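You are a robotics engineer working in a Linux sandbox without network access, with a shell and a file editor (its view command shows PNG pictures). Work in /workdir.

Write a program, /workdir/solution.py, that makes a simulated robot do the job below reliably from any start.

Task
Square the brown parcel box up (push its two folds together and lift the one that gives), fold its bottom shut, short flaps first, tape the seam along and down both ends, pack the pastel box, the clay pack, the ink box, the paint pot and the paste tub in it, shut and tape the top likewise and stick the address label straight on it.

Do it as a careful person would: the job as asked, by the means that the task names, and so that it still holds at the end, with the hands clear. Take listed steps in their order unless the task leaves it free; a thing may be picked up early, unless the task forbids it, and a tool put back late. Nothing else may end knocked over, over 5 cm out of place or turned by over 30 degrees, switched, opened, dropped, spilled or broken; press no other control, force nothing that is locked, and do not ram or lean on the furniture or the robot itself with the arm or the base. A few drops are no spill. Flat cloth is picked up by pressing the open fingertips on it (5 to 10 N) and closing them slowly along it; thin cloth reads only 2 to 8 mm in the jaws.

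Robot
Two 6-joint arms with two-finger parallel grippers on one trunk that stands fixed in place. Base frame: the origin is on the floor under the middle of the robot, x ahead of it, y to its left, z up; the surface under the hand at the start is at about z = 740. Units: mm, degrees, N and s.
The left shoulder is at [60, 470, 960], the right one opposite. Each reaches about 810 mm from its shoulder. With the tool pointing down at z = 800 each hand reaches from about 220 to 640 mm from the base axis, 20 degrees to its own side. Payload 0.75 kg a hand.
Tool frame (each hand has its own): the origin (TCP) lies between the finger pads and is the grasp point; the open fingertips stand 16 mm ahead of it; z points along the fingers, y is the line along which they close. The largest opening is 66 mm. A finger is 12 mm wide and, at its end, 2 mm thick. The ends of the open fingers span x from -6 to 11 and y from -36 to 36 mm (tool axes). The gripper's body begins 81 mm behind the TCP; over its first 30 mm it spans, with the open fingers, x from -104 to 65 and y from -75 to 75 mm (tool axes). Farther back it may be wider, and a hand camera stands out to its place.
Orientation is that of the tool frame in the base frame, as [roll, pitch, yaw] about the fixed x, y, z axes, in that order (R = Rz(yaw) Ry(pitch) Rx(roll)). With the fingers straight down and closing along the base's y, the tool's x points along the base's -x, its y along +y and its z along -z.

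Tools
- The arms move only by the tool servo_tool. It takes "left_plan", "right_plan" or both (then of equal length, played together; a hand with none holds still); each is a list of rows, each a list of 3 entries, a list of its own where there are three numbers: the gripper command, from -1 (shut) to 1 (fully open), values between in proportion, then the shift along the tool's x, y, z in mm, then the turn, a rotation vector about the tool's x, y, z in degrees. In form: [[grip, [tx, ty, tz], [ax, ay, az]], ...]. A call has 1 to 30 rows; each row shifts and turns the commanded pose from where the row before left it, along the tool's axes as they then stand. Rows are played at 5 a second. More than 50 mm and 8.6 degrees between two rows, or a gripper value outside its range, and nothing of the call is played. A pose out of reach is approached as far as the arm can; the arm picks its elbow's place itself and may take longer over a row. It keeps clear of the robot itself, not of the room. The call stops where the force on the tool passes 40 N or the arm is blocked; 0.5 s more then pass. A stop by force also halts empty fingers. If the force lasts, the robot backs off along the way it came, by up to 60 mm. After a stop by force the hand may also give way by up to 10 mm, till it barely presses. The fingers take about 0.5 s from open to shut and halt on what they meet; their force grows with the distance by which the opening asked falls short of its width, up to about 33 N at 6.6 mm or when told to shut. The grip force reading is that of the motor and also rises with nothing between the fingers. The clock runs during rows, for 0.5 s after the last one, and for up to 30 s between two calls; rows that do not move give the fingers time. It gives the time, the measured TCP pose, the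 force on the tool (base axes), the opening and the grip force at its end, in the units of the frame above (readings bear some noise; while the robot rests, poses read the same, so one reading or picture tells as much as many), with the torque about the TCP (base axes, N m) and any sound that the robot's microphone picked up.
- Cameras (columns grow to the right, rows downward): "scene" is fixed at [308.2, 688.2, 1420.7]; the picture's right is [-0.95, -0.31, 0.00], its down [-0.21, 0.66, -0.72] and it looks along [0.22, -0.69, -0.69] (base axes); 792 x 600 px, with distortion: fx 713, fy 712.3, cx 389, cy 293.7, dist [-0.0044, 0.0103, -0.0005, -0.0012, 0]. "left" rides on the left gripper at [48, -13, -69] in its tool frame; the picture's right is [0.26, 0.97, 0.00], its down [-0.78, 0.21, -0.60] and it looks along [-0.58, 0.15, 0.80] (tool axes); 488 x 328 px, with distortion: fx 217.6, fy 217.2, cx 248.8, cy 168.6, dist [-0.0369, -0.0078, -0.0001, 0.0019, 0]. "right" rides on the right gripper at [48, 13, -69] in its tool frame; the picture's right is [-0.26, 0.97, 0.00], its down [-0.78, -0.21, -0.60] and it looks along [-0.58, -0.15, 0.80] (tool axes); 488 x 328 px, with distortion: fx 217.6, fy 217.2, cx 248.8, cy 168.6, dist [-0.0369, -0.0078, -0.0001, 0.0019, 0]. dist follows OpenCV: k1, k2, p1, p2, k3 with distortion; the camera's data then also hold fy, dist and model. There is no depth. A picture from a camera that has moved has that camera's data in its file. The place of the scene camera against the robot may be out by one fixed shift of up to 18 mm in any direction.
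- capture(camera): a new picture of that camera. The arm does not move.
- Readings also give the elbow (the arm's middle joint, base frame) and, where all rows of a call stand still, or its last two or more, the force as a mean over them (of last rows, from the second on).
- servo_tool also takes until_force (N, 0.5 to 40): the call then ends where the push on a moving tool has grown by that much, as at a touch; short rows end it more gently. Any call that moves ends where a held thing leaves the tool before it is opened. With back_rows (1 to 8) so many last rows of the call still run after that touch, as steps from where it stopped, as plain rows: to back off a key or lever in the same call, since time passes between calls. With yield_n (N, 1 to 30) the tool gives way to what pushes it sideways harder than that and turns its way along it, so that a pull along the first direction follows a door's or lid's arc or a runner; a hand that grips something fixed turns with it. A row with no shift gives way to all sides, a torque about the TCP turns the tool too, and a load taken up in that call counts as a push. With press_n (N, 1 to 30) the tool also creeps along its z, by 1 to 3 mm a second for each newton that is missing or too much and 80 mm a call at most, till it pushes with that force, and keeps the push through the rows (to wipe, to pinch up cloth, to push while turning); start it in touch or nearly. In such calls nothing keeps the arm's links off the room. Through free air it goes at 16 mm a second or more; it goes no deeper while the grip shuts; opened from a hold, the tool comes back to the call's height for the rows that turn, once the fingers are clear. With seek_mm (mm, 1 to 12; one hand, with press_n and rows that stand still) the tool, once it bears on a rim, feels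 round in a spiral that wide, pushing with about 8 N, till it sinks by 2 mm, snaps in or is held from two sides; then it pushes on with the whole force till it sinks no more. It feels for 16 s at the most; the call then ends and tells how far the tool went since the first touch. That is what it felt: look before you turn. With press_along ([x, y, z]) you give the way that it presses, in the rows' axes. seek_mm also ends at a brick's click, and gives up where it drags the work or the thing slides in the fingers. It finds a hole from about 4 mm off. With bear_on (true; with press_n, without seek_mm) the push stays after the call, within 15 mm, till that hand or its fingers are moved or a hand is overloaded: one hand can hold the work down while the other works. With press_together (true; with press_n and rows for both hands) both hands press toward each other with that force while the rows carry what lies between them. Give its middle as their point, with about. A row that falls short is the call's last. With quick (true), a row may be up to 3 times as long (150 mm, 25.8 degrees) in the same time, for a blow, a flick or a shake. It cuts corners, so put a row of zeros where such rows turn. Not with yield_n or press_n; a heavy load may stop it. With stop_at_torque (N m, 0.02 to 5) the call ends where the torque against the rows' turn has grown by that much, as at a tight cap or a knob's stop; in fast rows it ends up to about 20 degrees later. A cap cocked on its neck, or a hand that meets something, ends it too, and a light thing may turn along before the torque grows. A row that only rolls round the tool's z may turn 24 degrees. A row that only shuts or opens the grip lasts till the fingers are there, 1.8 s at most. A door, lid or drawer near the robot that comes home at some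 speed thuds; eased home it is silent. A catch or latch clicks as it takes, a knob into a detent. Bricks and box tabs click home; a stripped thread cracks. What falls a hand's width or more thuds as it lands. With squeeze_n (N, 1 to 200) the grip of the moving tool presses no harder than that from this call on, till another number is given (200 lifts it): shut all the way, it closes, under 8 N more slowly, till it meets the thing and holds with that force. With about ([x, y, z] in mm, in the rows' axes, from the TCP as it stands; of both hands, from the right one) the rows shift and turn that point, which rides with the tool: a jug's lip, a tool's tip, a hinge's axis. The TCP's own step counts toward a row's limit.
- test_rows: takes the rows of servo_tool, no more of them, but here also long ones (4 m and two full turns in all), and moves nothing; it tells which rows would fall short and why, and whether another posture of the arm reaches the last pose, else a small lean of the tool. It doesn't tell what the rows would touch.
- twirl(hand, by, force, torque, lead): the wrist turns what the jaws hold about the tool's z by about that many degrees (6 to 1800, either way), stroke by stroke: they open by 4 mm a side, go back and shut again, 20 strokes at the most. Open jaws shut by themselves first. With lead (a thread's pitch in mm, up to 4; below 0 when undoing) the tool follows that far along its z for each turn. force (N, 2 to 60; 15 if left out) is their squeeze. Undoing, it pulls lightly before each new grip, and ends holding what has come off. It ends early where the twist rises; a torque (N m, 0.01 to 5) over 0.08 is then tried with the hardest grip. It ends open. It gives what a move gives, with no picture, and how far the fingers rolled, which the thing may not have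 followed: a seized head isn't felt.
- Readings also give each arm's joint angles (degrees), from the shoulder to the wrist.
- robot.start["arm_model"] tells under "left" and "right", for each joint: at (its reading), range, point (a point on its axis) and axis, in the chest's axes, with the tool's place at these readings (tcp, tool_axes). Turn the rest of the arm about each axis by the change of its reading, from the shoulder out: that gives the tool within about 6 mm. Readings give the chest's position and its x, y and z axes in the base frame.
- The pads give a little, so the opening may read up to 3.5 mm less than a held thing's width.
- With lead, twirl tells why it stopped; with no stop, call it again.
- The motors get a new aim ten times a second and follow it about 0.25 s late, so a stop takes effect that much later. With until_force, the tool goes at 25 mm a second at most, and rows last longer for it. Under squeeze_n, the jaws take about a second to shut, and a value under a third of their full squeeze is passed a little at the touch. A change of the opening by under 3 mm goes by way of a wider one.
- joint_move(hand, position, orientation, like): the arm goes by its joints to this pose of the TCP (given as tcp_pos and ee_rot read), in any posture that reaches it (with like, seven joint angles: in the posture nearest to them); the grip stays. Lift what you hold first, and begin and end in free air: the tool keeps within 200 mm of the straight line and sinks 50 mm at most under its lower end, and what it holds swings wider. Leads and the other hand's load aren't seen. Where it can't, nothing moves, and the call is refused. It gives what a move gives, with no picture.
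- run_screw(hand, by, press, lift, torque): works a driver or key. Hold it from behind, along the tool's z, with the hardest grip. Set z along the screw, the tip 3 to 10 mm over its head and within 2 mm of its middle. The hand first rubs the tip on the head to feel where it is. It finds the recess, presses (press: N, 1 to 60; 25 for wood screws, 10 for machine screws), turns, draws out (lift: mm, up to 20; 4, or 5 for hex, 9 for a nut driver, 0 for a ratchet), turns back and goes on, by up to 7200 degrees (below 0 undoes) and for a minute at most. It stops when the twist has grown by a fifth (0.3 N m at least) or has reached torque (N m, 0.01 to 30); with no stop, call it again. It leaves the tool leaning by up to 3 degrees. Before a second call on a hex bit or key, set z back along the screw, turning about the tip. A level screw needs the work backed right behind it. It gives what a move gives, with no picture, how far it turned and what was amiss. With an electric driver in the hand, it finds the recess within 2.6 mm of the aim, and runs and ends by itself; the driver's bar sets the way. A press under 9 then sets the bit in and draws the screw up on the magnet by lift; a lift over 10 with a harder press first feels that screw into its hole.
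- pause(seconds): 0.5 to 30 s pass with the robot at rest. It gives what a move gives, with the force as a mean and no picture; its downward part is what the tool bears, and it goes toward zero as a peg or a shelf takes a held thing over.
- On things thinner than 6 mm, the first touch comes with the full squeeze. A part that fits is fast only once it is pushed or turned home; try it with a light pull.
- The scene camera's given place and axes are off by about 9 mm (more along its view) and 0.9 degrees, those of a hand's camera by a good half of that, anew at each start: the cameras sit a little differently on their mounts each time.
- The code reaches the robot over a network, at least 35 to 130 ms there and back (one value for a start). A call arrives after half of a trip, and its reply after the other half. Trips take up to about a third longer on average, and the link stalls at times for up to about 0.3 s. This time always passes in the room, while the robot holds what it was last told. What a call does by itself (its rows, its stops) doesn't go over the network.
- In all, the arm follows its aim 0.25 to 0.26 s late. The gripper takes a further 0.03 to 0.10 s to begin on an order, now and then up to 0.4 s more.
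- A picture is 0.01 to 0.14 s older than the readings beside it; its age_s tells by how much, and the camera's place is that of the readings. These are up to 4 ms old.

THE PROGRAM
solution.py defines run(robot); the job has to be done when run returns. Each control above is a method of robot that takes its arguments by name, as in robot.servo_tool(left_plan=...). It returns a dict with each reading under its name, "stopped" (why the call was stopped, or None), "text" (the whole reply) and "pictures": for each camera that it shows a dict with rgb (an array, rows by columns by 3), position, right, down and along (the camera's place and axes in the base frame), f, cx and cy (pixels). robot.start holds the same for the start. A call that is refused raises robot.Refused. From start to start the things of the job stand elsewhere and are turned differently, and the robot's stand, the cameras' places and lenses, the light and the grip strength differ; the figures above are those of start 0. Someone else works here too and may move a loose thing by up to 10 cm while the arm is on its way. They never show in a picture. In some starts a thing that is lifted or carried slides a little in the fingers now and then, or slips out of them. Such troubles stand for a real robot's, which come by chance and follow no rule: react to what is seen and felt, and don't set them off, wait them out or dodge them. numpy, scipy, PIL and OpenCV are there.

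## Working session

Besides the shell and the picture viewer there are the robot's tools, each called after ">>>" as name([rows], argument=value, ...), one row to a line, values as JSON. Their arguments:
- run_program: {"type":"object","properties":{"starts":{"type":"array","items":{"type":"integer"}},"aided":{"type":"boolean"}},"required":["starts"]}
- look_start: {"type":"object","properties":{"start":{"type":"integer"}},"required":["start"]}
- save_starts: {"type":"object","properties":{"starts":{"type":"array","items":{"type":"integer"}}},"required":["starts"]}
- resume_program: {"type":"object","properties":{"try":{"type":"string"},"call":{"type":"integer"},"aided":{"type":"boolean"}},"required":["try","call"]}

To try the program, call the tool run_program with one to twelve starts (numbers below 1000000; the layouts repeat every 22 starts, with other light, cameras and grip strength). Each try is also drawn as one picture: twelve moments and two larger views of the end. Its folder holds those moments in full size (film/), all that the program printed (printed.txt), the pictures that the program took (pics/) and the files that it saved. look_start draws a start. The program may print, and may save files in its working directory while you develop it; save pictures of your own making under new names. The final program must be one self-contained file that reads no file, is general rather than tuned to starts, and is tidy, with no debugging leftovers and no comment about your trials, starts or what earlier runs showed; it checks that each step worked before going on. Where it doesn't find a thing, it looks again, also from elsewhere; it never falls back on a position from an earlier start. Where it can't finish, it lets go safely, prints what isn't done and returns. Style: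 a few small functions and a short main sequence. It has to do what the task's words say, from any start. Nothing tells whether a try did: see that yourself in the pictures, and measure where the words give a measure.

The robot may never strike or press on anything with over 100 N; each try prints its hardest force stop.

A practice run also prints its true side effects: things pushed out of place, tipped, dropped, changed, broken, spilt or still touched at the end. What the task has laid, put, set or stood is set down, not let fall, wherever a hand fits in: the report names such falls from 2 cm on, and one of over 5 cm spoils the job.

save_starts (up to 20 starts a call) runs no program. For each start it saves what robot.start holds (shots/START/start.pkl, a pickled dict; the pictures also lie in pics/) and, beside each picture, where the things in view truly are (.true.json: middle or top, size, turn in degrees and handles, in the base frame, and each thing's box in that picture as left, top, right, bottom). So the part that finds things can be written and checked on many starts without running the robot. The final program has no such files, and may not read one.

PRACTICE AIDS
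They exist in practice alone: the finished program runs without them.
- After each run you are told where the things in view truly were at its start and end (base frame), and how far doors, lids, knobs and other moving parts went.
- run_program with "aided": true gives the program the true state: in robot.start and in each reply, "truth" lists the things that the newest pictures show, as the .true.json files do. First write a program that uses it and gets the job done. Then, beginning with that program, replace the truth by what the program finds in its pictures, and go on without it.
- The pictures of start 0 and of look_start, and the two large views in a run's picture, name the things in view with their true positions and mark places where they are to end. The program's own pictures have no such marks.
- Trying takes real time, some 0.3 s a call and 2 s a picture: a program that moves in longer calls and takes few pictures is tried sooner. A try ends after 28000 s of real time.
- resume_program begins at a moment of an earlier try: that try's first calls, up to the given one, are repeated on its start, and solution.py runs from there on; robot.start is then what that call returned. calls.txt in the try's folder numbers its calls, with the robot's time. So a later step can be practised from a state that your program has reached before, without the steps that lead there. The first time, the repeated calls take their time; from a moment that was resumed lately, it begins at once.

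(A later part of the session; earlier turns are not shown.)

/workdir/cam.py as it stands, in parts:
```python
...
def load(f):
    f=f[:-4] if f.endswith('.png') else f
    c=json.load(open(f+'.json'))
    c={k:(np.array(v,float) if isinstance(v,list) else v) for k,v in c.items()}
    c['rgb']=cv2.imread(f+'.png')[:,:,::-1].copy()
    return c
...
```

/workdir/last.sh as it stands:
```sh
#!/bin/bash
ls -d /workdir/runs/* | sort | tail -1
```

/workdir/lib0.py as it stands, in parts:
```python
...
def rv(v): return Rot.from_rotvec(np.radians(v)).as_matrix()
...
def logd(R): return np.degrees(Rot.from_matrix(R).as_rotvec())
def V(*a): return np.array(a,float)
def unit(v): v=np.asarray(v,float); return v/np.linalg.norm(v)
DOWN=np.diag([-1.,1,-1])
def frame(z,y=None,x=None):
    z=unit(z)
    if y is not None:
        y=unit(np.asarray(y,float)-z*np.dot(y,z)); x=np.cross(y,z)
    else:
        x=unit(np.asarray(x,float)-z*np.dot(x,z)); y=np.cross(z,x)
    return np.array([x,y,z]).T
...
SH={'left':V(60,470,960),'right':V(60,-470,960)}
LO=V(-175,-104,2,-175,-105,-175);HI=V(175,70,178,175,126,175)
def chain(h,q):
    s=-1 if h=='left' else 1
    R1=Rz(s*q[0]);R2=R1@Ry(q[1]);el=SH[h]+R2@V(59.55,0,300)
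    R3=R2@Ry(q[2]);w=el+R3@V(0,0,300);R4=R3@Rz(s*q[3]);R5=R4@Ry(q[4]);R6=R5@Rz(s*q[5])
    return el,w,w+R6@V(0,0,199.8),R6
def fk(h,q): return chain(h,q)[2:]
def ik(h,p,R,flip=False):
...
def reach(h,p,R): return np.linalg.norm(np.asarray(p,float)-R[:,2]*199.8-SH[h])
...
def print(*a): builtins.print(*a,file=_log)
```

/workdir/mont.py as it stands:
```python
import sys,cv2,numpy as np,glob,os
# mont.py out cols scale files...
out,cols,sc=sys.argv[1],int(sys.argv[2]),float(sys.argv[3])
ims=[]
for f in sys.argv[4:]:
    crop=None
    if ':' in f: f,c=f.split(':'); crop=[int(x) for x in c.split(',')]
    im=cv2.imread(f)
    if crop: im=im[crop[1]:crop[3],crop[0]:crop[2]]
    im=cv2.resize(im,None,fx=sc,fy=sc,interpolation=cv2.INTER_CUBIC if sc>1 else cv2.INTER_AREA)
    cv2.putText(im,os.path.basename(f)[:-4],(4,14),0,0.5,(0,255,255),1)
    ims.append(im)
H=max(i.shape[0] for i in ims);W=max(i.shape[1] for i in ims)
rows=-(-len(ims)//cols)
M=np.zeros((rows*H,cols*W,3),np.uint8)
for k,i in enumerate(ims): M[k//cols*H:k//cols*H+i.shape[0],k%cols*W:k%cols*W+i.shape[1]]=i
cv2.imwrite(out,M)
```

View /workdir/shots/33/pics/000_scene.png

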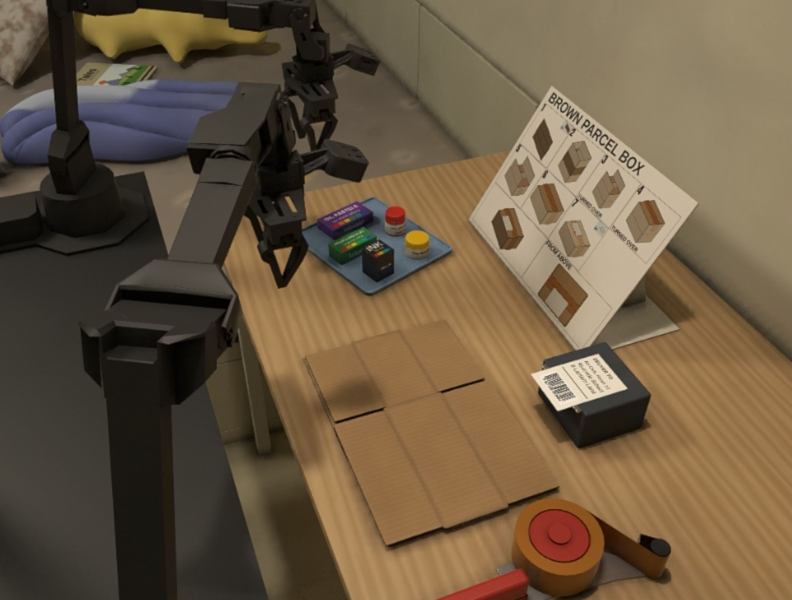

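```bash
cd /workdir; for r in 011 012 013 014 015 016 017; do echo == $r; ls runs/${r}_start33 | tr '\n' ' '; echo; cat runs/${r}_start33/log.txt 2>/dev/null | cut -c1-170 | tail -14; done; python3 -c "
import json,glob
for i in range(0,22):
    T=json.load(open(f'shots/{i}/pics/000_scene.true.json'))['things']
    print(i,[t['now'] for t in T if 'wall' in t['name']],end=';')
"
```

```text
== 011
calls.txt film film.png log.txt pics printed.txt solution.py state.pkl 
#23 up40 t45 l:[444 133 757] e[25 41  2] F[-6 23  9] w20 r:[ 461 -257  783] e[ 19 -49 -14] F[  3 -17  -4] w20 | box[455, 20, 748] y-89 t3 bw178 fb0 lb0 lt0 lw2 rb0 rt0 rw
    2.0 [-179.7, -2.9, 95.1] [178.1, 23.7, -92.3]
lean -10 15
#27 sq t52 l:[451 137 757] e[23 40  2] F[-10  24  12] w20 r:[ 466 -253  759] e[ 20 -49   2] F[ -8 -21  12] w20 | box[464, 22, 742] y-88 t0 bb0 bw178 lb0 lt0 lw2 rb0 rt0 r
#28 up22 t54 l:[451 136 757] e[24 39  2] F[-7 22 11] w20 r:[ 461 -253  763] e[ 16 -49 -16] F[  3 -16  -4] w20 | box[463, 22, 743] y-88 t1 bb0 bw178 lb0 lt0 lw2 rb0 rt0 rw
    2.0 [180.0, 7.8, 94.4] [178.0, 13.3, -91.8]
#29 up40 t56 l:[452 136 757] e[24 39  2] F[-6 21 12] w20 r:[ 460 -252  780] e[ 15 -48 -17] F[ -1 -16  -3] w20 | box[463, 21, 748] y-89 t3 bw178 fb0 lb0 lt0 lw2 rb0 rt0 rw
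    2.0 [180.0, 7.7, 94.4] [177.5, 13.2, -91.9]
lean 12 5
#33 sq t63 l:[454 132 759] e[21 35  4] F[-12  24  10] w20 r:[ 475 -250  758] e[ 19 -47   1] F[ -6 -20  10] w20 | box[468, 23, 742] y-87 t0 bw178 fb0 lb0 lt0 lw2 rb0 rt0 r
#34 up22 t65 l:[455 132 759] e[22 34  4] F[-8 21  9] w20 r:[ 470 -251  761] e[ 13 -48 -18] F[  1 -15  -4] w20 | box[467, 22, 742] y-88 t0 bw178 fb0 lb0 lt0 lw2 rb0 rt0 rw
    2.0 [-179.5, -14.8, 95.0] [177.0, 3.0, -90.8]
#35 up40 t66 l:[455 132 759] e[22 34  4] F[-6 20  9] w20 r:[ 471 -250  780] e[ 14 -47 -17] F[  2 -14  -3] w20 | box[468, 22, 748] y-88 t3 bw178 fb0 lb0 lt0 lw2 rb0 rt0 rw
    2.0 [-179.6, -14.8, 95.2] [177.1, 2.9, -90.8]
== 012
calls.txt film film.png hist.pkl log.txt pics printed.txt solution.py state.pkl 
left_elbow: [271.6, 273.5, 1059.9]
right_tcp_pos: [496.1, -137.2, 771.4]
right_ee_rot: [-177.7, 11.9, -95.7]
right_contact_force: [-3.0, -2.3, 1.4]
right_mean force: [-2.72, -2.53, 1.42]
right_wrist_torque: [0.06, -0.12, -0.01]
right_width: 20.9
right_finger_force: 0.0
right_joint angles: [34.6, 46.6, 0.0, 74.7, 9.8, 49.6, -55.2]
right_elbow: [271.1, -323.3, 1122.1]
chest position: [0.1, 0.0, 960.0]
chest axes: [[1.0, 0.0, 0.0001], [0.0, 1.0, 0.0], [-0.0001, 0.0, 1.0]]
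stops so far: 3, the hardest at 40 N
  stopped: touch
== 013
calls.txt film film.png hist.pkl log.txt pics printed.txt solution.py state.pkl 
#31 [10, 0, -25] t59 l:[382 130 757] e[1 1 0] F[-1  1  0] w22 r:[ 627 -319  758] e[-1  0  0] F[11  2  2] w20
  stopped: stopped in row 4 (left hand): the force on the tool passed its limit at 44 N (the readings are from after the stop); the commanded pose is now the measured one
#33 [0, 15, -25] t62 l:[383 130 757] e[0 0 0] F[-2  3  3] w20 r:[ 627 -319  758] e[0 0 0] F[-5 -2  0] w20
  stopped: stopped in row 5 (left hand): the force on the tool passed its limit at 48 N (the readings are from after the stop); the commanded pose is now the measured one
#35 [-10, -15, -25] t66 l:[384 127 757] e[1 0 0] F[ 2 -2  2] w21 r:[ 628 -319  762] e[0 0 0] F[-4 -1  2] w20
  stopped: stopped in row 4 (left hand): the force on the tool passed its limit at 40 N (the readings are from after the stop); the commanded pose is now the measured one
#37 [0, 0, -25] t69 l:[384 127 757] e[0 0 0] F[-2  2  4] w20 r:[ 628 -319  758] e[0 0 0] F[4 2 5] w20
#39 [5, 0, 0] t71 l:[384 127 759] e[0 0 2] F[-4  3  1] w20 r:[ 630 -319  761] e[1 0 3] F[-3  0  0] w20
#41 [-5, 0, 0] t74 l:[384 126 757] e[-1 -1  1] F[-1  0  7] w20 r:[ 630 -318  762] e[1 1 4] F[-9 -2  1] w20
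#43 [0, 5, 0] t77 l:[385 126 759] e[0 0 3] F[-3  2  1] w20 r:[ 629 -318  760] e[1 1 2] F[-1  0  0] w20
#45 [0, -5, 0] t80 l:[384 126 758] e[ 0 -1  1] F[-2  3  4] w20 r:[ 630 -319  759] e[1 0 1] F[6 1 4] w20
#47 [0, 0, 8] t82 l:[384 126 758] e[ 0 -1  2] F[-3  3  1] w20 r:[ 629 -318  760] e[1 1 2] F[-6 -1  0] w20
#49 [0, 0, -8] t85 l:[384 126 759] e[ 0 -1  2] F[-4  3  2] w20 r:[ 630 -318  758] e[2 1 0] F[8 1 2] w20
  stopped: touch
== 014
calls.txt film film.png hist.pkl log.txt pics printed.txt solution.py state.pkl 
lean 0 12
#9 sq t20 l:[429 122 759] e[23 38  1] F[-11  24  12] w20 r:[ 458 -263  759] e[ 18 -48  -6] F[  3 -17   6] w20 | box[443, 11, 742] y-86 t0 bw178 lb0 lt0 lw2 rb0 rt0 rw2
  stopped: stopped in row 3 (right hand): the arm was blocked (hand on something outside); the commanded pose is now the measured one
#11 sq t23 l:[429 123 759] e[0 0 0] F[ 2 -2  4] w20 r:[ 457 -264  759] e[0 0 0] F[-2 -1 -1] w20 | box[444, 11, 742] y-86 t0 bw178 lb0 lt0 lw2 rb0 rt0 rw2
== 015
calls.txt film film.png hist.pkl log.txt pics printed.txt solution.py state.pkl 
None .0, 96.1, 13.8, 44.7, -79.3]
right_elbow: [271.4, -382.4, 1162.6]
left joints allow a turn about the tool's z of: [130.0, -210.0]
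right joints allow a turn about the tool's z of: [250.0, -90.0]
chest position: [-0.3, -0.0, 959.9]
chest axes: [[1.0, 0.0, 0.0004], [0.0, 1.0, 0.0], [-0.0004, 0.0, 1.0]]
#11 pt t24 l:[456 119 758] e[37 10  0] F[ 3 -2  5] w20 r:[ 472 -268  761] e[ 19 -23  -1] F[2 1 1] w20 | box[466, 6, 742] y-88 t0 bw178 lb0 lt0 lw2 rb0 rt0 rw2
stopped in row 7 (right hand): the arm was blocked (hand on something outside); the commanded pose is now the measured one
#12 pt t26 l:[488 117 758] e[70  9  0] F[-10  24   6] w20 r:[ 486 -269  773] e[ 34 -24  11] F[ -6 -21   2] w20 | box[493, 3, 745] y-90 t2 bw178 lb0 lt0 lw2 rb0 rt0 rw2
None
#13 pt t29 l:[504 118 757] e[86  9 -1] F[ 5 -5 -1] w20 r:[ 496 -269  784] e[ 44 -24  22] F[ 3  1 -1] w20 | box[509, 2, 742] y-92 t0 bw178 lb0 lt0 lw2 rb0 rt-0 rw2
stopped in row 8 (right hand): the arm was blocked (hand on something outside); the commanded pose is now the measured one
#14 pt t30 l:[504  96 764] e[ 86 -13   6] F[-8  7  1] w20 r:[ 495 -246  792] e[43  0 30] F[-4 -2  0] w20 | box[509, -11, 742] y-91 t0 bb0 bw178 lb0 lt0 lw2 rb0 rt-0 rw2
None
== 016
calls.txt film film.png hist.pkl log.txt pics printed.txt solution.py state.pkl 
== 017
calls.txt film film.png hist.pkl log.txt pics printed.txt solution.py state.pkl 
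#10 356 t16 l:[372 -10 777] e[-8  0  2] F[-4  6  2] w66 r:[ 466 -131  769] e[-4 -1  3] F[2 1 1] w0 bb0 bt0 bw178 fb0 lb0 lw2 rb-0 rt-0 rw2
[348.4  -9.7 748.3]
#12 362 t17 l:[381  -4 781] e[-5  6 -8] F[-1  3 -2] w66 r:[ 466 -132  769] e[-4 -2  3] F[2 0 2] w0 bb0 bt0 bw178 fb0 lb0 lw2 rb-0 rt-0 rw2
[357.3  -4.2 752.5]
#14 370 t19 l:[388  -3 789] e[ -6   7 -15] F[ 0 -1 -4] w66 r:[ 466 -132  769] e[-4 -2  3] F[1 1 1] w0 bb0 bt0 bw178 fb0 lb0 lw2 rb-0 rt-0 rw2
[363.5  -3.2 760.1]
#16 390 t20 l:[408  -4 811] e[ -6   6 -14] F[ 0  1 -2] w66 r:[ 466 -132  769] e[-4 -2  3] F[1 1 1] w0 bb0 bt0 bw178 fb0 lb0 lw2 rb-0 rt-0 rw2
[383.6  -3.8 781.8]
#18 415 t22 l:[434  -8 839] e[-5  2  0] F[-4  7  1] w66 r:[ 466 -132  769] e[-4 -2  3] F[1 0 1] w0 bb0 bt0 bw178 fb0 lb0 lw2 rb-0 rt-0 rw2
[410.3  -7.8 810.4]
#20 435 t24 l:[454  -8 840] e[-5  2  1] F[-6  8  0] w66 r:[ 466 -132  769] e[-4 -2  3] F[1 1 0] w0 bb0 bt0 bw178 fb0 lb0 lw2 rb-0 rt-0 rw2
[430.   -8.3 810.9]
#23 rel t27 l:[352  -9 857] e[ -2   1 -12] F[ 4 -8 -2] w66 r:[ 466 -132  769] e[-4 -2  3] F[1 0 2] w0 bb0 bt0 bw178 fb0 lb0 lw2 rb-0 rt-0 rw2
#24 rel t30 l:[352  -9 858] e[ -2   1 -11] F[ 2 -6 -1] w66 r:[ 466 -132  769] e[-4 -2  3] F[1 0 1] w0 bb0 bt0 bw178 fb0 lb0 lw2 rb-0 rt-0 rw2
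0 [2.0, 178.0];1 [178.0, 2.0];2 [2.0, 178.0];3 [2.0, 178.0];4 [2.0, 178.0];5 [178.0, 2.0];6 [2.0, 178.0];7 [2.0, 178.0];8 [2.0, 178.0];9 [2.0, 178.0];10 [2.0, 178.0];11 [178.0, 2.0, 2.0];12 [2.0, 178.0];13 [2.0, 178.0, 2.0];14 [178.0, 2.0];15 [2.0, 178.0, 2.0];16 [2.0, 178.0];17 [2.0, 178.0, 2.0];18 [2.0, 178.0, 2.0];19 [2.0, 178.0];20 [178.0, 2.0];21 [178.0, 2.0, 2.0];
```

```bash
cd /workdir; cat runs/018_start33/solution.py; cat fitk.py; python3 fitk.py runs/013_start33 runs/018_start33 2>&1 | tail -30
```

```text
import sys,time; sys.path.insert(0,'/workdir')
from lib0 import *
def run(robot):
    b=Bot(robot)
    rng=np.random.default_rng(0)
    b.jm('left',[400,250,1000],DOWN);b.jm('right',[400,-250,1000],DOWN)
    for i in range(16):
        W={}
        for h,sg in(('left',1),('right',-1)):
            while 1:
                p=V(rng.uniform(300,560),sg*rng.uniform(140,400),rng.uniform(880,1100));R=Rx(-sg*rng.uniform(-10,60))@Ry(rng.uniform(-50,15))@Rz(rng.uniform(-60,60))@DOWN
                if reach(h,p,R)<570 and 25<ik(h,p,R)[4]<100: break
            W[h]=(p,R,-.4)
        b.move(**W)
        for k in range(3):
            b.move(**{h:(*fk(h,ik(h,*b.cmd[h])+rng.choice([-1,1],6)*rng.uniform(1.5,3,6)*[1,1,1,1.5,1.5,1.5]),) for h in SH},step=(8,20,45)[k])
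import sys;from lib0 import *
import builtins;print=builtins.print
def jac(h,q):
    p,R=fk(h,q);J=np.zeros((6,6))
    for j in range(6):
        d=q.copy();d[j]+=.01;p2,R2=fk(h,d);J[:3,j]=(p2-p)/1000/np.radians(.01);J[3:,j]=logd(R2@R.T)/.01
    return J
H=pickle.load(open(sys.argv[1]+'/hist.pkl','rb'))
np.set_printoptions(precision=2)
for h in SH:
    D=[];T=[]
    for n,cmd,r in H:
        if h+'_mean force' not in r: continue
        q=ik(h,*pose(r,h));qc=ik(h,*cmd[h])
        tau=jac(h,q).T@np.r_[r[h+'_mean force'],r[h+'_wrist_torque']]
        D.append(q-qc);T.append(tau)
        if h=='right':print(n,q-qc,tau)
    D=np.array(D[:-3]);T=np.array(T[:-3])
    for j in range(6):
        A=np.c_[np.radians(D[:,j]),np.ones(len(D))];k=np.linalg.lstsq(A,T[:,j],rcond=None)[0];print(h,j,k,np.std(T[:,j]-A@k).round(3),np.std(T[:,j]).round(3))
7 [-0.2   1.71  0.63 -0.56  0.39  0.27] [-0.27  1.14  0.54 -0.36 -0.14  0.03]
9 [-0.06  1.19  0.74 -0.09 -0.38 -0.15] [-0.24  0.07 -1.28  0.05 -1.03 -0.01]
11 [-0.22  1.16  0.25 -0.38 -0.25 -0.41] [-0.15  0.1  -1.26 -0.02 -1.03 -0.  ]
13 [-0.06 -0.06  0.34 -0.36  0.63  0.19] [ 0.22 -0.62 -0.31 -0.01  0.02 -0.05]
15 [ 0.04  1.1   0.6  -0.07  0.01  0.26] [ 0.07  0.64  0.84 -0.05  0.13  0.02]
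17 [-0.22  1.25  0.04 -0.23  0.49 -0.18] [-0.27  0.32 -0.68  0.1  -0.33 -0.03]
19 [ 0.42  0.31  0.4  -0.26 -0.09  0.12] [ 0.39  0.11  0.89 -0.12  0.35  0.02]
21 [-0.24  0.06  0.66  0.13  0.03 -0.17] [-0.16  0.28  1.33  0.01  0.59 -0.03]
23 [ 0.12  1.37 -0.3  -0.5   0.86  0.54] [ 0.01 -0.02 -1.29 -0.   -0.71 -0.05]
27 [-0.14 -1.68  0.83  0.01  1.32  0.79] [-0.18 -9.96 -1.02  0.14  3.92  0.19]
29 [-0.01  0.07 -0.18 -0.01  0.15 -0.18] [ 0.11 -0.95  0.57 -0.05  1.05 -0.01]
31 [ 0.   -0.49  0.97  0.   -0.65 -0.22] [-0.28 -3.62 -4.04  0.24 -2.33 -0.02]
33 [-0.02 -0.05  0.08  0.1  -0.12 -0.18] [ 0.09  0.26  1.32 -0.08  1.23 -0.01]
35 [ 0.01  0.09 -0.28 -0.02  0.19  0.05] [ 0.13  0.6   1.47 -0.02  1.11  0.04]
37 [ 0.01 -0.03  0.05  0.   -0.02  0.01] [-0.28 -3.95 -2.77  0.15 -0.72  0.06]
39 [ 0.06 -0.47  0.39 -0.16 -0.53 -0.33] [ 0.17  0.11  0.67 -0.07  0.64 -0.03]
41 [ 0.07 -0.82  0.9  -0.06 -0.86 -0.18] [ 0.16  1.08  2.14  0.02  1.69 -0.03]
43 [ 0.13 -0.39  0.32 -0.28 -0.39 -0.  ] [ 0.04 -0.19  0.17 -0.01  0.39 -0.01]
45 [-0.04  0.15 -0.45  0.16  0.15  0.1 ] [-0.15 -3.84 -3.19  0.27 -1.16  0.05]
47 [ 0.13 -1.02  1.61 -0.08 -1.5  -0.01] [ 0.32  0.55  1.32 -0.04  1.11 -0.04]
49 [-0.01  0.19 -0.44  0.3  -0.19 -0.45] [-0.23 -2.83 -3.14  0.24 -1.77  0.03]
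51 [ 0.04  0.67  0.76  0.04 -0.98 -0.34] [-0.2  -0.23 -1.94 -0.02 -1.92 -0.02]
53 [ 0.03  0.08 -0.2   0.1   0.16 -0.28] [ 0.03  0.72  0.49 -0.06  0.06 -0.03]
55 [ 0.02  0.95 -0.14  0.31  0.21 -0.32] [-0.07  1.32  0.56 -0.07 -0.18 -0.  ]
right 0 [53.24 -0.01] 0.144 0.197
right 1 [84.34 -1.27] 2.094 2.438
right 2 [58.52 -0.75] 1.583 1.66
right 3 [18.72  0.06] 0.116 0.136
right 4 [25.34  0.11] 1.267 1.292
right 5 [4.9  0.01] 0.044 0.05
```

```bash
cd /workdir; cat runs/017_start33/solution.py; cat runs/017_start33/calls.txt | head -8; cat > lib1.py <<'EOF'
import numpy as np, cv2, math, pickle, os, re, builtins, copy
from scipy.spatial.transform import Rotation as Rot
np.set_printoptions(precision=1,suppress=True,linewidth=200)
from lib0 import rv,Rz,Ry,Rx,logd,V,unit,DOWN,frame,pose,SH,LO,HI,chain,fk,ik,reach,joints,print
X,Y,Z=np.eye(3)
def cosd(a): return math.cos(math.radians(a))
def sind(a): return math.sin(math.radians(a))
def grav(h,q):
    el,w,p,R=chain(h,q);a=np.cross(Z,unit((w-SH[h])*[1,1,0]));s=-1 if h=='left' else 1
    c=w+R[:,2]*100;f=(el+w)/2;u=(SH[h]+el)/2;G=V(0,0,-9.81e-3)
    t=lambda o,ax,ms:sum(np.cross(x-o,G*m)@ax for x,m in ms)
    return t(SH[h],a,[(c,.9),(f,.9),(u,.8)]),t(w,unit(w-el)*s,[(c,.9)])
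def lead(h,q,way):
    g2,g4=grav(h,q)
    sag=V(0,.13*g2+.1,.33,.45*g4,0,0);fr=V(.11,.28+.065*abs(g2),.42,.2,.22,.2)
    return fr*way-sag
def wrap(a): return (np.asarray(a)+180)%360-180
def jac(h,q):
    p,R=fk(h,q);J=np.zeros((6,6))
    for j in range(6):
        d=q.copy();d[j]+=.01;p2,R2=fk(h,d);J[:3,j]=(p2-p)/1000/np.radians(.01);J[3:,j]=logd(R2@R.T)/.01
    return J
STIFF=V(60,265,227,14,37,10)
class Arm:
    def __init__(s,h,r):
        s.h=h;s.aim=pose(r,h);s.sent=pose(r,h);s.g=1.;s.way=np.zeros(6);s.trim=np.zeros(6);s.push=np.zeros(3);s.q=ik(h,*s.aim)
    def row(s,p,R,g,push):
        q=ik(s.h,p,R)
        if q is None or reach(s.h,p,R)>604.5:
            print('OUT OF REACH',s.h,p,reach(s.h,p,R));q=s.q;P,S=p,R
        else:
            dq=wrap(q-s.q);s.way=np.clip(s.way+dq/.15,-1,1);s.trim=s.trim*np.exp(-np.abs(dq).max()/25)
            extra=np.degrees(jac(s.h,q)[:3].T@push/STIFF) if np.any(push) else 0
            P,S=fk(s.h,q+lead(s.h,q,s.way)+s.trim+extra)
        p0,R0=s.sent;s.sent=(P,S);s.aim=(p,R);s.q=q;s.g=g;s.push=push
        return [float(g),(R0.T@(P-p0)).tolist(),logd(R0.T@S).tolist()]
def W(p=None,R=None,g=None,F=None): return (p,R,g,F)
class Bot:
    def __init__(s,robot,state=None):
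        s.robot=robot;s.r=s.last=robot.start;s.n=0;s.mem={}
        if state: s.A,s.n,s.mem,s.r=pickle.load(open(f'/workdir/runs/{state[0]}/state.pkl','rb'))[state[1]]
        else: s.A={h:Arm(h,s.r) for h in SH}
        s.states={};s.hist=[]
        if state:
            old=pickle.load(open(f'/workdir/runs/{state[0]}/state.pkl','rb'));s.states={k:v for k,v in old.items() if k<=state[1]}
    def done(s,r):
        s.n+=1
        if 'clock' in r: s.r={k:v for k,v in r.items() if k!='pictures'}
        s.last=r;s.keep()
        return r
    def keep(s):
        s.states[s.n]=copy.deepcopy((s.A,s.n,s.mem,s.r));pickle.dump(s.states,open('state.pkl','wb'))
    def pose(s,h): return pose(s.r,h)
    def aim(s,h): return s.A[h].aim
    def move(s,left=None,right=None,step=36,turn=6.5,**kw):
        ways={h:(w if isinstance(w,list) else [w]) for h,w in(('left',left),('right',right)) if w is not None}
        N=max(len(w) for w in ways.values());P={h:[] for h in ways};cur={h:(*s.A[h].aim,s.A[h].g,s.A[h].push) for h in ways}
        for i in range(N):
            tg={};n=1
            for h,w in ways.items():
                t=tuple(w[min(i,len(w)-1)])+(None,)*4
                tg[h]=tuple(c if x is None else (np.array(x,float) if k in(0,3) else x) for k,(c,x) in enumerate(zip(cur[h],t)))
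                n=max(n,math.ceil(max(np.linalg.norm(tg[h][0]-cur[h][0])/step,np.linalg.norm(logd(cur[h][1].T@tg[h][1]))/turn,np.linalg.norm(tg[h][3]-cur[h][3])/3)-1e-6))
            for h in ways:
                p,R,_,F=cur[h];q,S,g,G=tg[h];a=logd(R.T@S)
                for k in range(1,n+1): P[h].append((p+(q-p)*k/n,R@rv(a*k/n),g,F+(G-F)*k/n))
                cur[h]=tg[h]
        M=len(next(iter(P.values())))
        for i in range(0,M,30):
            plans={};trail={}
            for h in ways:
                a=s.A[h];trail[h]=[copy.copy(a)];plans[h+'_plan']=[]
                for t in P[h][i:i+30]: plans[h+'_plan'].append(a.row(*t));trail[h].append(copy.copy(a))
            r=s.robot.servo_tool(**plans,**kw);st=r['stopped']
            if st:
                print('  stopped:',st[:110] if 'as much as was asked' not in st else 'touch')
                k=int(re.search(r'row (\d+)',st).group(1)) if re.search(r'row (\d+)',st) else len(trail[h])-1
                for h in ways:
                    a=s.A[h]=trail[h][k];m=pose(r,h)
                    if "row's line" in st:
                        o=trail[h][k-1].sent;e=a.sent;d=e[0]-o[0]
                        f=np.clip((m[0]-o[0])@d/max(d@d,1e-9),-9,1) if d@d>1e-6 else 0
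                        a.sent=(o[0]+f*d,o[1]@rv(logd(o[1].T@e[1])*max(f,0)))
                    else: a.sent=m
                    a.aim=(m[0],a.aim[1]);a.push=np.zeros(3);q=ik(h,*a.aim);a.q=a.q if q is None else q
            s.done(r)
            if st: break
        return r
    def settle(s,*hands,tol=1.2,n=3):
        for i in range(n):
            W={}
            for h in hands:
                a=s.A[h];m=s.pose(h)
                if np.linalg.norm(m[0]-a.aim[0])<tol: continue
                e=wrap(a.q-ik(h,*m));big=np.abs(e)>.07
                back=big&(e*a.way<0.5*np.abs(e))
                a.trim=a.trim+np.clip(np.where(big,np.where(back,.6*e,e),0),-1.5,1.5);a.way=np.where(big,np.sign(e),a.way);W[h]=[(None,)]*2
            if not W: break
            s.move(**W)
    def grip(s,h,g,**kw): return s.move(**{h:(None,None,g)},**kw)
    def pic(s,c='scene'): return s.done(s.robot.capture(camera=c))['pictures'][c]
    def pause(s,t): return s.done(s.robot.pause(seconds=t))
    def jm(s,h,p,R,like=None):
        kw={} if like is None else {'like':np.insert(like,2,0).tolist()}
        r=s.robot.joint_move(hand=h,position=list(map(float,p)),orientation=Rot.from_matrix(R).as_euler('xyz',degrees=True).tolist(),**kw)
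        a=s.A[h];a.aim=a.sent=(np.array(p,float),R);a.q=ik(h,*a.aim);a.trim=np.zeros(6);a.push=np.zeros(3);return s.done(r)
    def truth(s):
        T=s.mem.setdefault('T',{});new={t['name'].replace('brown parcel ',''):t for t in s.last.get('truth',[])};T.update(new);return new
    def show(s,tag,hands='lr'):
        o=f'#{s.n} {tag} t{s.r["clock"]:.0f}'
        for h in SH:
            if h[0] in hands:
                p,R=s.pose(h);o+=f' {h[0]}:{p.round().astype(int)} e{(p-s.A[h].aim[0]).round().astype(int)} F{np.round(s.r[h+"_contact_force"]).astype(int)} w{s.r[h+"_width"]:.0f}'
        T=s.truth()
        if 'box' in T: b=T['box'];o+=f' | box{[int(x) for x in b["centre"]]} y{b["yaw"]:.0f} t{b["tilt"]}'
        for k,t in sorted(T.items()):
            if k.startswith('box ') and 'now' in t and k not in('box back wall',): o+=' '+''.join(w[0] for w in k.split()[1:3])+f'{t["now"]:.0f}'
        print(re.sub(r'\[ +','[',re.sub(r'  +',' ',o)).replace(',',''))
EOF
```

```text
import sys,time; sys.path.insert(0,'/workdir')
from lib0 import *
def run(robot):
    b=Bot(robot)
    b.jm('left',[380,200,950],DOWN);b.jm('right',[430,-200,950],DOWN)
    RR=Rx(25)@DOWN
    RL=Ry(-25)@Rz(-90)@DOWN   # tool y = +x base
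    tip=lambda R:R@V(0,-34,16)
    print(RL,tip(RL))
    b.move(left=(V(322,-10,790)-tip(RL),RL,1),right=([470,-130,800],RR,-1))
    b.move(left=(V(322,-10,730)-tip(RL),RL),until_force=4);b.show('touch')
    z0=b.pose('left')[0][2]+tip(RL)[2];print(z0)
    b.move(right=([470,-130,750],RR),until_force=4);b.show('hold')
    b.move(right=(b.cmd['right'][0]+[0,0,-3],RR))
    b.move(left=(V(322,-10,z0+9)-tip(RL),RL));b.show('up');print(b.pose('left')[0]+tip(RL))
    for x,z in((340,6),(356,6),(362,20),(370,35),(390,55),(415,70),(435,70)):
        b.move(left=(V(x,-10,z0+z)-tip(RL),RL),step=6);b.show(f'{x}');print(b.pose('left')[0]+tip(RL));b.pic('left')
    b.pic()
    b.move(left=(V(330,-10,z0+100)-tip(RL),RL),step=15);b.show('rel');b.pause(3);b.show('rel');b.pic()
1 1.5 s joint_move
2 2.8 s joint_move
3 5.9 s servo_tool
4 8.9 s servo_tool
5 11.2 s servo_tool
6 12.1 s servo_tool
7 12.9 s servo_tool
8 14.4 s servo_tool
```

```bash
cd /workdir; cat > solution.py <<'EOF'
import sys,time; sys.path.insert(0,'/workdir')
from lib1 import *
def run(robot):
    b=Bot(robot)
    b.jm('left',[380,200,950],DOWN);b.jm('right',[430,-200,950],DOWN)
    RR=Rz(45)@Ry(-20)@DOWN
    RL=Ry(-45)@Rz(90)@DOWN
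    tip=lambda R:R@V(0,34,16)
    T=lambda:b.pose('left')[0]+b.pose('left')[1]@V(0,34,16)
    b.move(left=(V(318,-20,790)-tip(RL),RL,1),right=([490,-190,800],RR,1));b.show('a');b.settle('left','right');b.show('settled')
    b.move(left=(V(322,-20,730)-tip(RL),RL),until_force=4);b.show('touch')
    z0=T()[2];print(T())
    b.move(right=([490,-190,750],RR),until_force=4);b.show('hold')
    b.move(right=W(F=[0,0,-10]));b.show('hold')
    b.move(left=(V(328,-20,z0+12)-tip(RL),RL));b.show('up');print(T());b.pic('left')
    b.move(left=(V(330,-20,z0+5)-tip(RL),RL));b.show('dn');print(T());b.settle('left',tol=.5);print(T())
    for x,z in((340,5),(350,5),(358,15),(366,30),(385,50),(410,65),(430,65)):
        b.move(left=(V(x,-20,z0+z)-tip(RL),RL),step=6);b.show(f'{x}');print(T());b.pic('left')
    b.pic()
    b.move(left=(V(330,-20,z0+100)-tip(RL),RL),step=15);b.show('rel');b.pause(3);b.show('rel');b.pic()
EOF
```

```text
(no output)
```

>>> run_program(starts=[33], aided=true)

```text
start 33: the program ran to its end; ended at 37 s after 33 calls; force stops 0; side effects: pc carton back is still touched; picture: runs/019_start33/film.png
truly, at the start (base frame, mm): brown parcel box middle [465.0, -25.0, 742.0], turned -90.0 degrees; pastel box middle [524.0, 411.0, 757.0], turned 19.0 degrees; brown parcel box inside top [425.0, -25.0, 823.0], turned -90.0 degrees; clay pack middle [508.0, 320.0, 760.0], turned 19.0 degrees; ink box middle [529.0, 243.0, 773.0], turned 19.0 degrees; paint pot middle [607.0, 355.0, 769.0], turned 109.0 degrees; paste tub middle [619.0, 274.0, 764.0], turned 109.0 degrees; address label middle [679.0, -180.0, 815.0], turned -90.0 degrees; goods tray middle [550.0, 335.0, 745.0], turned 19.0 degrees; brown parcel box front bottom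 flap middle [379.0, -25.0, 742.0], turned to 0.0 degrees (shut 90.0, open 0.0); brown parcel box left bottom flap middle [383.0, 5.0, 748.0], turned to 0.0 degrees (shut 90.0, open 0.0); brown parcel box back bottom flap middle [379.0, -185.0, 751.0], turned to 0.0 degrees (shut 90.0, open 0.0); brown parcel box right bottom flap middle [383.0, -215.0, 745.0], turned to -0.0 degrees (shut 90.0, open 0.0); brown parcel box left wall middle [465.0, 5.0, 748.0], turned to 2.0 degrees (shut 90.0, open 0.0); brown parcel box back wall middle [465.0, -185.0, 751.0], turned to 178.0 degrees (shut 90.0, open 0.0); brown parcel box right wall middle [465.0, -215.0, 745.0], turned to 2.0 degrees (shut 90.0, open 0.0)
truly, at the end (base frame, mm): pastel box middle [524.0, 411.0, 757.0], turned 19.0 degrees; brown parcel box inside top [426.0, -27.0, 827.0], turned -90.0 degrees; clay pack middle [508.0, 320.0, 760.0], turned 19.0 degrees; ink box middle [529.0, 243.0, 773.0], turned 19.0 degrees; paint pot middle [607.0, 355.0, 769.0], turned 109.0 degrees; paste tub middle [619.0, 274.0, 764.0], turned 109.0 degrees; address label middle [679.0, -180.0, 815.0], turned -90.0 degrees; brown parcel box back wall middle [467.0, -184.0, 749.0], turned to 178.0 degrees (shut 90.0, open 0.0); brown parcel box right wall middle [467.0, -214.0, 742.0], turned to 2.0 degrees (shut 90.0, open 0.0); brown parcel box back top flap middle [553.0, -184.0, 749.0], turned to 0.0 degrees (shut 90.0, open 0.0); brown parcel box right top flap middle [550.0, -214.0, 742.0], turned to 0.1 degrees (shut 90.0, open 0.0); brown parcel box right bottom flap middle [385.0, -215.0, 742.0], turned to 0.0 degrees (shut 90.0, open 0.0); brown parcel box back bottom flap middle [381.0, -185.0, 749.0], turned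 to 0.0 degrees (shut 90.0, open 0.0); brown parcel box front top flap middle [552.0, -24.0, 745.0], turned to -0.0 degrees (shut 90.0, open 0.0); red tape gun middle [496.0, -390.0, 769.0], turned 0.0 degrees; brown parcel box left wall middle [466.0, 6.0, 753.0], turned to 2.0 degrees (shut 90.0, open 0.0)
truly, parts that move: brown parcel box front bottom flap turns from 90 (shut) to 0 (open) degrees: 0 at the start, 0 to 0 on the way, -0 at the end; brown parcel box left bottom flap turns from 90 (shut) to 0 (open) degrees: 0 at the start, 0 to 0 on the way, 0 at the end; brown parcel box back bottom flap turns from 90 (shut) to 0 (open) degrees: 0 at the start, 0 to 0 on the way, 0 at the end; brown parcel box right bottom flap turns from 90 (shut) to 0 (open) degrees: -0 at the start, -0 to -0 on the way, 0 at the end; brown parcel box left wall turns from 90 (shut) to 0 (open) degrees: 2 at the start, 2 to 2 on the way, 2 at the end; brown parcel box back wall turns from 90 (shut) to 0 (open) degrees: 178 at the start, 178 to 178 on the way, 178 at the end; brown parcel box right wall turns from 90 (shut) to 0 (open) degrees: 2 at the start, 2 to 2 on the way, 2 at the end; brown parcel box left top flap turns from 90 (shut) to 0 (open) degrees: 0 at the start, 0 to 0 on the way, 0 at the end
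```

```bash
cd /workdir; R=$(./last.sh); cat $R/log.txt; ls $R/pics; python3 mont.py v/a.png 3 0.9 $(ls $R/pics/*left.png | tail -8) 
```

```text
#3 a t6 l:[339 18 848] e[8 38 22] F[-2 5 1] w66 r:[481 -191 817] e[-9 -1 17] F[0 0 1] w66 | box[465 -25 742] y-90 t0 bb0 bt0 fb0 lb0 rb-0 rt-0 rw2
#6 settled t9 l:[335 12 848] e[4 32 23] F[0 3 1] w66 r:[493 -193 799] e[3 -3 -1] F[-2 -2 2] w66 | box[465 -25 742] y-90 t0 bb0 bt0 fb0 lb0 rb-0 rt-0 rw2
#7 touch t10 l:[334 11 840] e[-1 31 75] F[0 1 2] w66 r:[493 -193 799] e[3 -3 -1] F[-2 -1 1] w66 | box[465 -25 742] y-90 t0 bb0 bt0 fb0 lb0 rb-0 rt-0 rw2
[318.8  18.9 806.9]
  stopped: touch
#8 hold t13 l:[334 12 840] e[-1 32 74] F[-1 4 -1] w66 r:[492 -195 770] e[0 0 0] F[1 0 2] w66 | box[466 -25 746] y-90 t2 bb0 bt0 fb0 lb0 rb0 rt0 rw2
#9 hold t14 l:[334 12 840] e[-1 32 74] F[-1 2 -1] w66 r:[493 -195 770] e[1 0 -1] F[-3 -2 20] w66 | box[466 -24 746] y-90 t2 bb0 bt0 fb0 lb0 rb0 rt0 rw2
#10 up t15 l:[363 -2 930] e[22 18 75] F[1 0 -3] w66 r:[493 -195 770] e[1 0 -1] F[-5 -1 20] w66 | box[466 -24 746] y-90 t2 bb0 bt0 ft0 lb0 rb0 rt0 rw2
[346.5   5.9 896.7]
#12 dn t16 l:[363 -2 922] e[20 18 75] F[1 -3 0] w66 r:[493 -195 770] e[1 0 -1] F[-4 -2 22] w66 | box[466 -24 746] y-90 t2 bb0 bt0 fb-0 lb0 rb0 rt0 rw2
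[346.3   6.  889.5]
[317.4  -7.9 881.7]
#16 340 t21 l:[342 -14 916] e[-11 6 69] F[-1 5 1] w66 r:[493 -195 770] e[1 0 -1] F[-4 -2 22] w66 | box[466 -24 746] y-90 t2 bb0 bt0 fb-0 lb0 rb0 rt0 rw2
[328.5  -6.6 882.2]
#18 350 t22 l:[353 -15 914] e[-10 5 67] F[-3 5 1] w66 r:[493 -195 770] e[1 0 -1] F[-4 -2 22] w66 | box[466 -24 746] y-90 t2 bb0 bt0 fb-0 lb0 rb0 rt0 rw2
[338.9  -7.3 879.8]
#20 358 t23 l:[368 -23 938] e[-3 -3 80] F[-3 7 0] w66 r:[494 -195 770] e[1 0 -1] F[-5 -2 22] w66 | box[466 -24 746] y-90 t2 bb0 bt0 ft-0 lb0 rb0 rt0 rw2
[353.9 -15.9 903.6]
#22 366 t25 l:[382 -26 952] e[3 -6 79] F[-2 6 -1] w66 r:[494 -195 770] e[1 0 -1] F[-4 -2 22] w66 | box[466 -24 746] y-90 t2 bb0 bt0 ft-0 rb0 rt0 rw2
[367.2 -18.6 917.9]
#24 385 t27 l:[410 -28 968] e[12 -8 76] F[-2 7 -1] w66 r:[494 -195 770] e[1 0 -1] F[-4 -1 22] w66 bb0 bt0 ft-0 lw2 rb0 rt0 rw2
[394.4 -21.1 934.7]
#26 410 t29 l:[438 -31 963] e[16 -11 55] F[-4 8 -1] w66 r:[494 -195 770] e[1 0 -1] F[-4 -1 22] w66 bb0 bt0 ft-0 lw2 rb0 rt0 rw2
[422.6 -22.7 929.7]
#28 430 t30 l:[461 -35 959] e[18 -15 52] F[-5 8 -1] w66 r:[494 -195 770] e[1 0 -1] F[-5 -1 22] w66 bb0 bt0 ft-0 lw2 rb0 rt0 rw2
[444.8 -26.3 925.9]
#31 rel t33 l:[383 -14 1017] e[40 6 75] F[4 -8 1] w66 r:[494 -195 770] e[1 0 -1] F[-4 -2 21] w66 bb0 bt0 ft-0 lw2 rb0 rt0 rw2
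#32 rel t37 l:[382 -13 1017] e[40 7 75] F[3 -8 1] w66 r:[494 -195 770] e[2 0 -1] F[-4 -1 22] w66 bb0 bt0 ft-0 lw2 rb0 rt0 rw2
000_left.json
000_left.png
000_right.json
000_right.png
000_scene.json
000_scene.png
013_left.json
013_left.png
020_left.json
020_left.png
022_left.json
022_left.png
024_left.json
024_left.png
027_left.json
027_left.png
029_left.json
029_left.png
031_left.json
031_left.png
034_left.json
034_left.png
035_scene.json
035_scene.png
039_scene.json
039_scene.png
```

View /workdir/v/a.png

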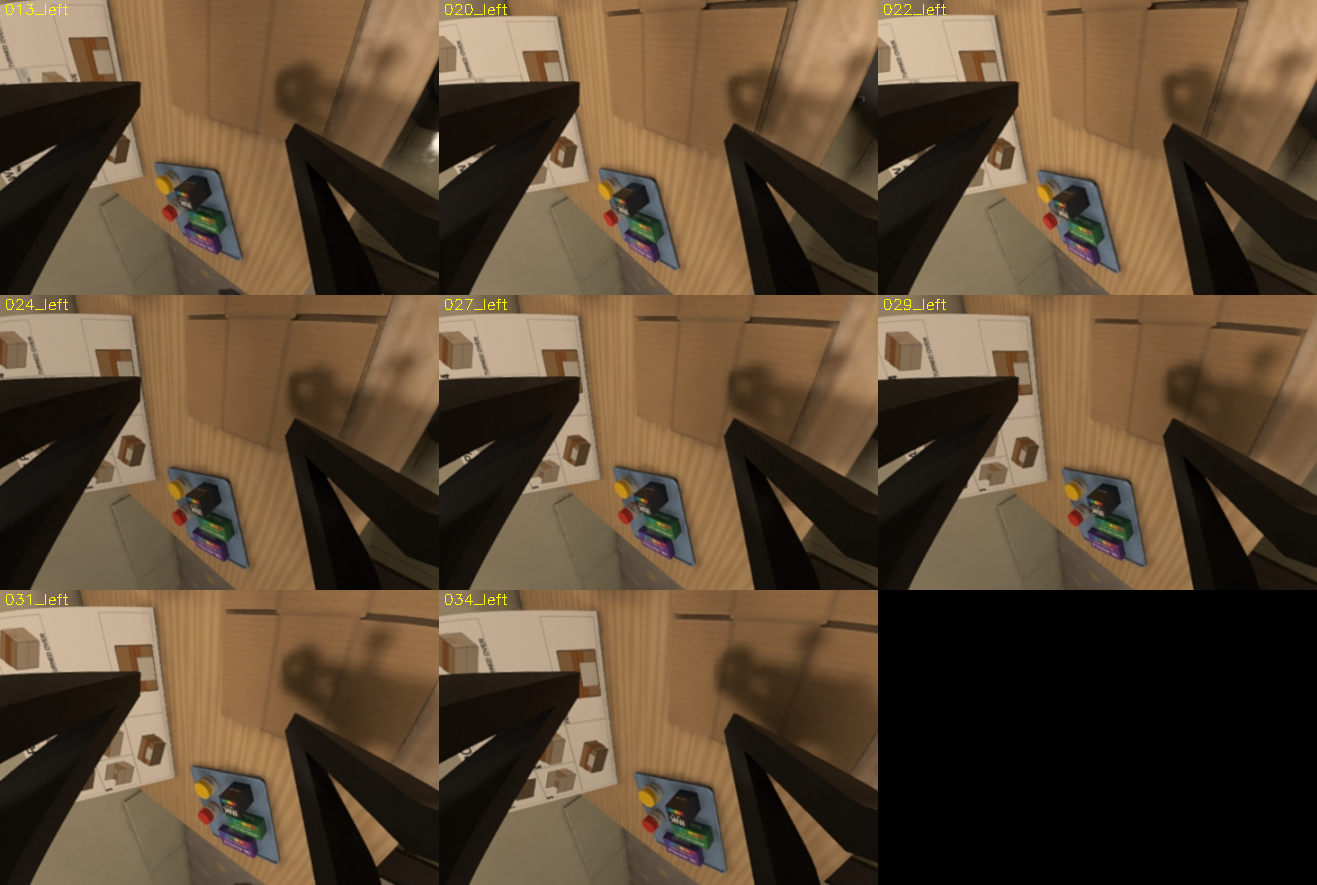

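```bash
cd /workdir; python3 -c "
import pickle
from lib1 import *
import builtins
S=pickle.load(open('runs/019_start33/state.pkl','rb'))
for n in (3,7): builtins.print(S[n][3]['text'][:700]); builtins.print(S[n][3]['left_joint angles'],S[n][0]['left'].q)
"
```

```text
clock: 6.3
left_tcp_pos: [339.0, 17.5, 847.5]
left_ee_rot: [-142.2, 5.6, -105.1]
left_contact_force: [-2.3, 4.9, 1.0]
left_wrist_torque: [-0.09, 0.06, -0.06]
left_width: 65.9
left_finger_force: 0.2
left_joint angles: [70.2, 33.8, 0.0, 91.0, -48.6, 46.7, 175.0]
left_elbow: [130.7, 264.7, 1177.0]
left hand out of reach, approached as far as the arm can: row 14 (row 14: joint 6 at its end (1 is at the shoulder); short by 13.0 mm and 5.0 degrees)
right_tcp_pos: [480.8, -191.4, 817.1]
right_ee_rot: [179.2, 17.5, -140.7]
right_contact_force: [-0.1, 0.2, 1.4]
right_wrist_torque: [-0.1, 0.08, -0.01]
right_width: 65.9
right_finger_force: 0.1
right_joint angles: [32.4, 30.8, 0.0, 95.9, 4.9, 36.2, -10.
[70.2, 33.8, 0.0, 91.0, -48.6, 46.7, 175.0] [  75.2   45.2   77.7  -54.    57.6 -164.1]
clock: 10.1
left_tcp_pos: [334.2, 11.0, 840.2]
left_ee_rot: [-142.1, 5.7, -105.9]
left_contact_force: [0.2, 0.7, 1.7]
left_wrist_torque: [0.05, 0.04, 0.15]
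left_width: 65.9
left_finger_force: 0.0
left_joint angles: [71.0, 35.2, 0.0, 90.2, -49.2, 46.4, 175.6]
left_elbow: [134.4, 261.8, 1172.1]
left hand out of reach, approached as far as the arm can: row 1 (row 1: joint 6 at its end (1 is at the shoulder); short by 20.0 mm and 0.0 degrees)
right_tcp_pos: [493.4, -193.2, 799.1]
right_ee_rot: [178.3, 20.0, -141.6]
right_contact_force: [-2.1, -1.2, 1.0]
right_wrist_torque: [-0.02, 0.14, 0.0]
right_width: 65.9
right_finger_force: 0.0
right_joint angles: [30.9, 33.5, 0.0, 95.8, 8.2, 31.4, -14.1]
r
[71.0, 35.2, 0.0, 90.2, -49.2, 46.4, 175.6] [  74.8   52.6   76.3  -57.6   53.9 -158.2]
```

View /workdir/runs/019_start33/film.png

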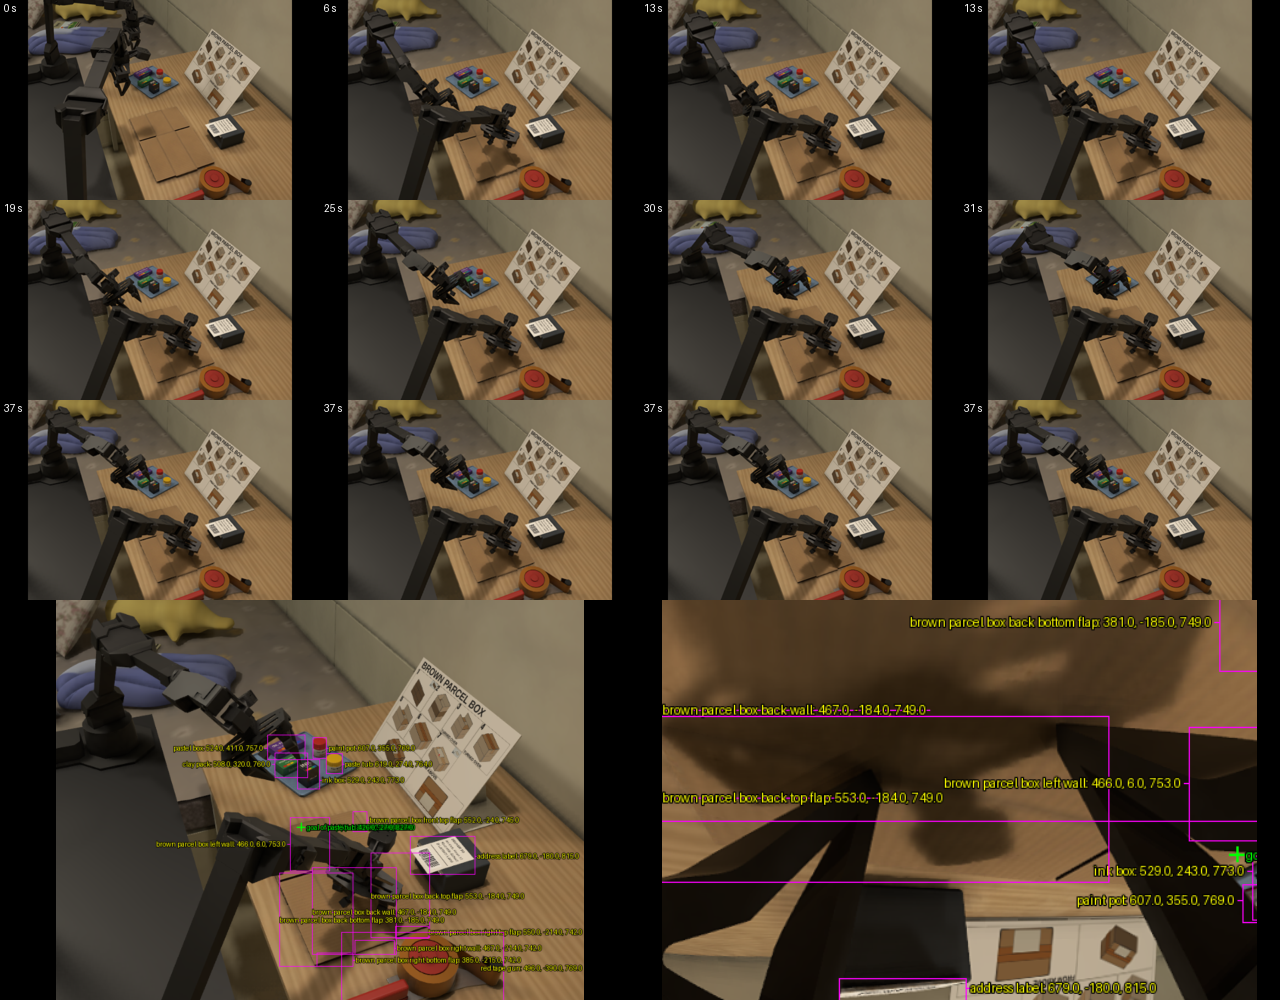

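```bash
cd /workdir; cat > solution.py <<'EOF'
import sys,time; sys.path.insert(0,'/workdir')
from lib1 import *
def run(robot):
    b=Bot(robot)
    b.jm('left',[380,300,1000],DOWN);b.jm('right',[430,-300,1000],DOWN)
    c=robot.start['pictures']['scene'];print(c['position'],c['along'],c['right'],c['down'])
    C=np.array(c['position']);a=np.array(c['along']);rr=np.array(c['right']);d=np.array(c['down'])
    P=C+a*520+rr*90+d*60;print(P)
    for i,(z,x) in enumerate(((d,rr),(d,a),(d,-a))):
        R=frame(z,x=x);p=P+z*80
        print(ik('right',p,R),ik('right',p,R,True))
        try:
            b.jm('right',p,R);b.grip('right',1 if i<2 else -1);b.pic();print(b.n,b.pose('right'))
        except Exception as e: print(e)
EOF
```

```text
(no output)
```

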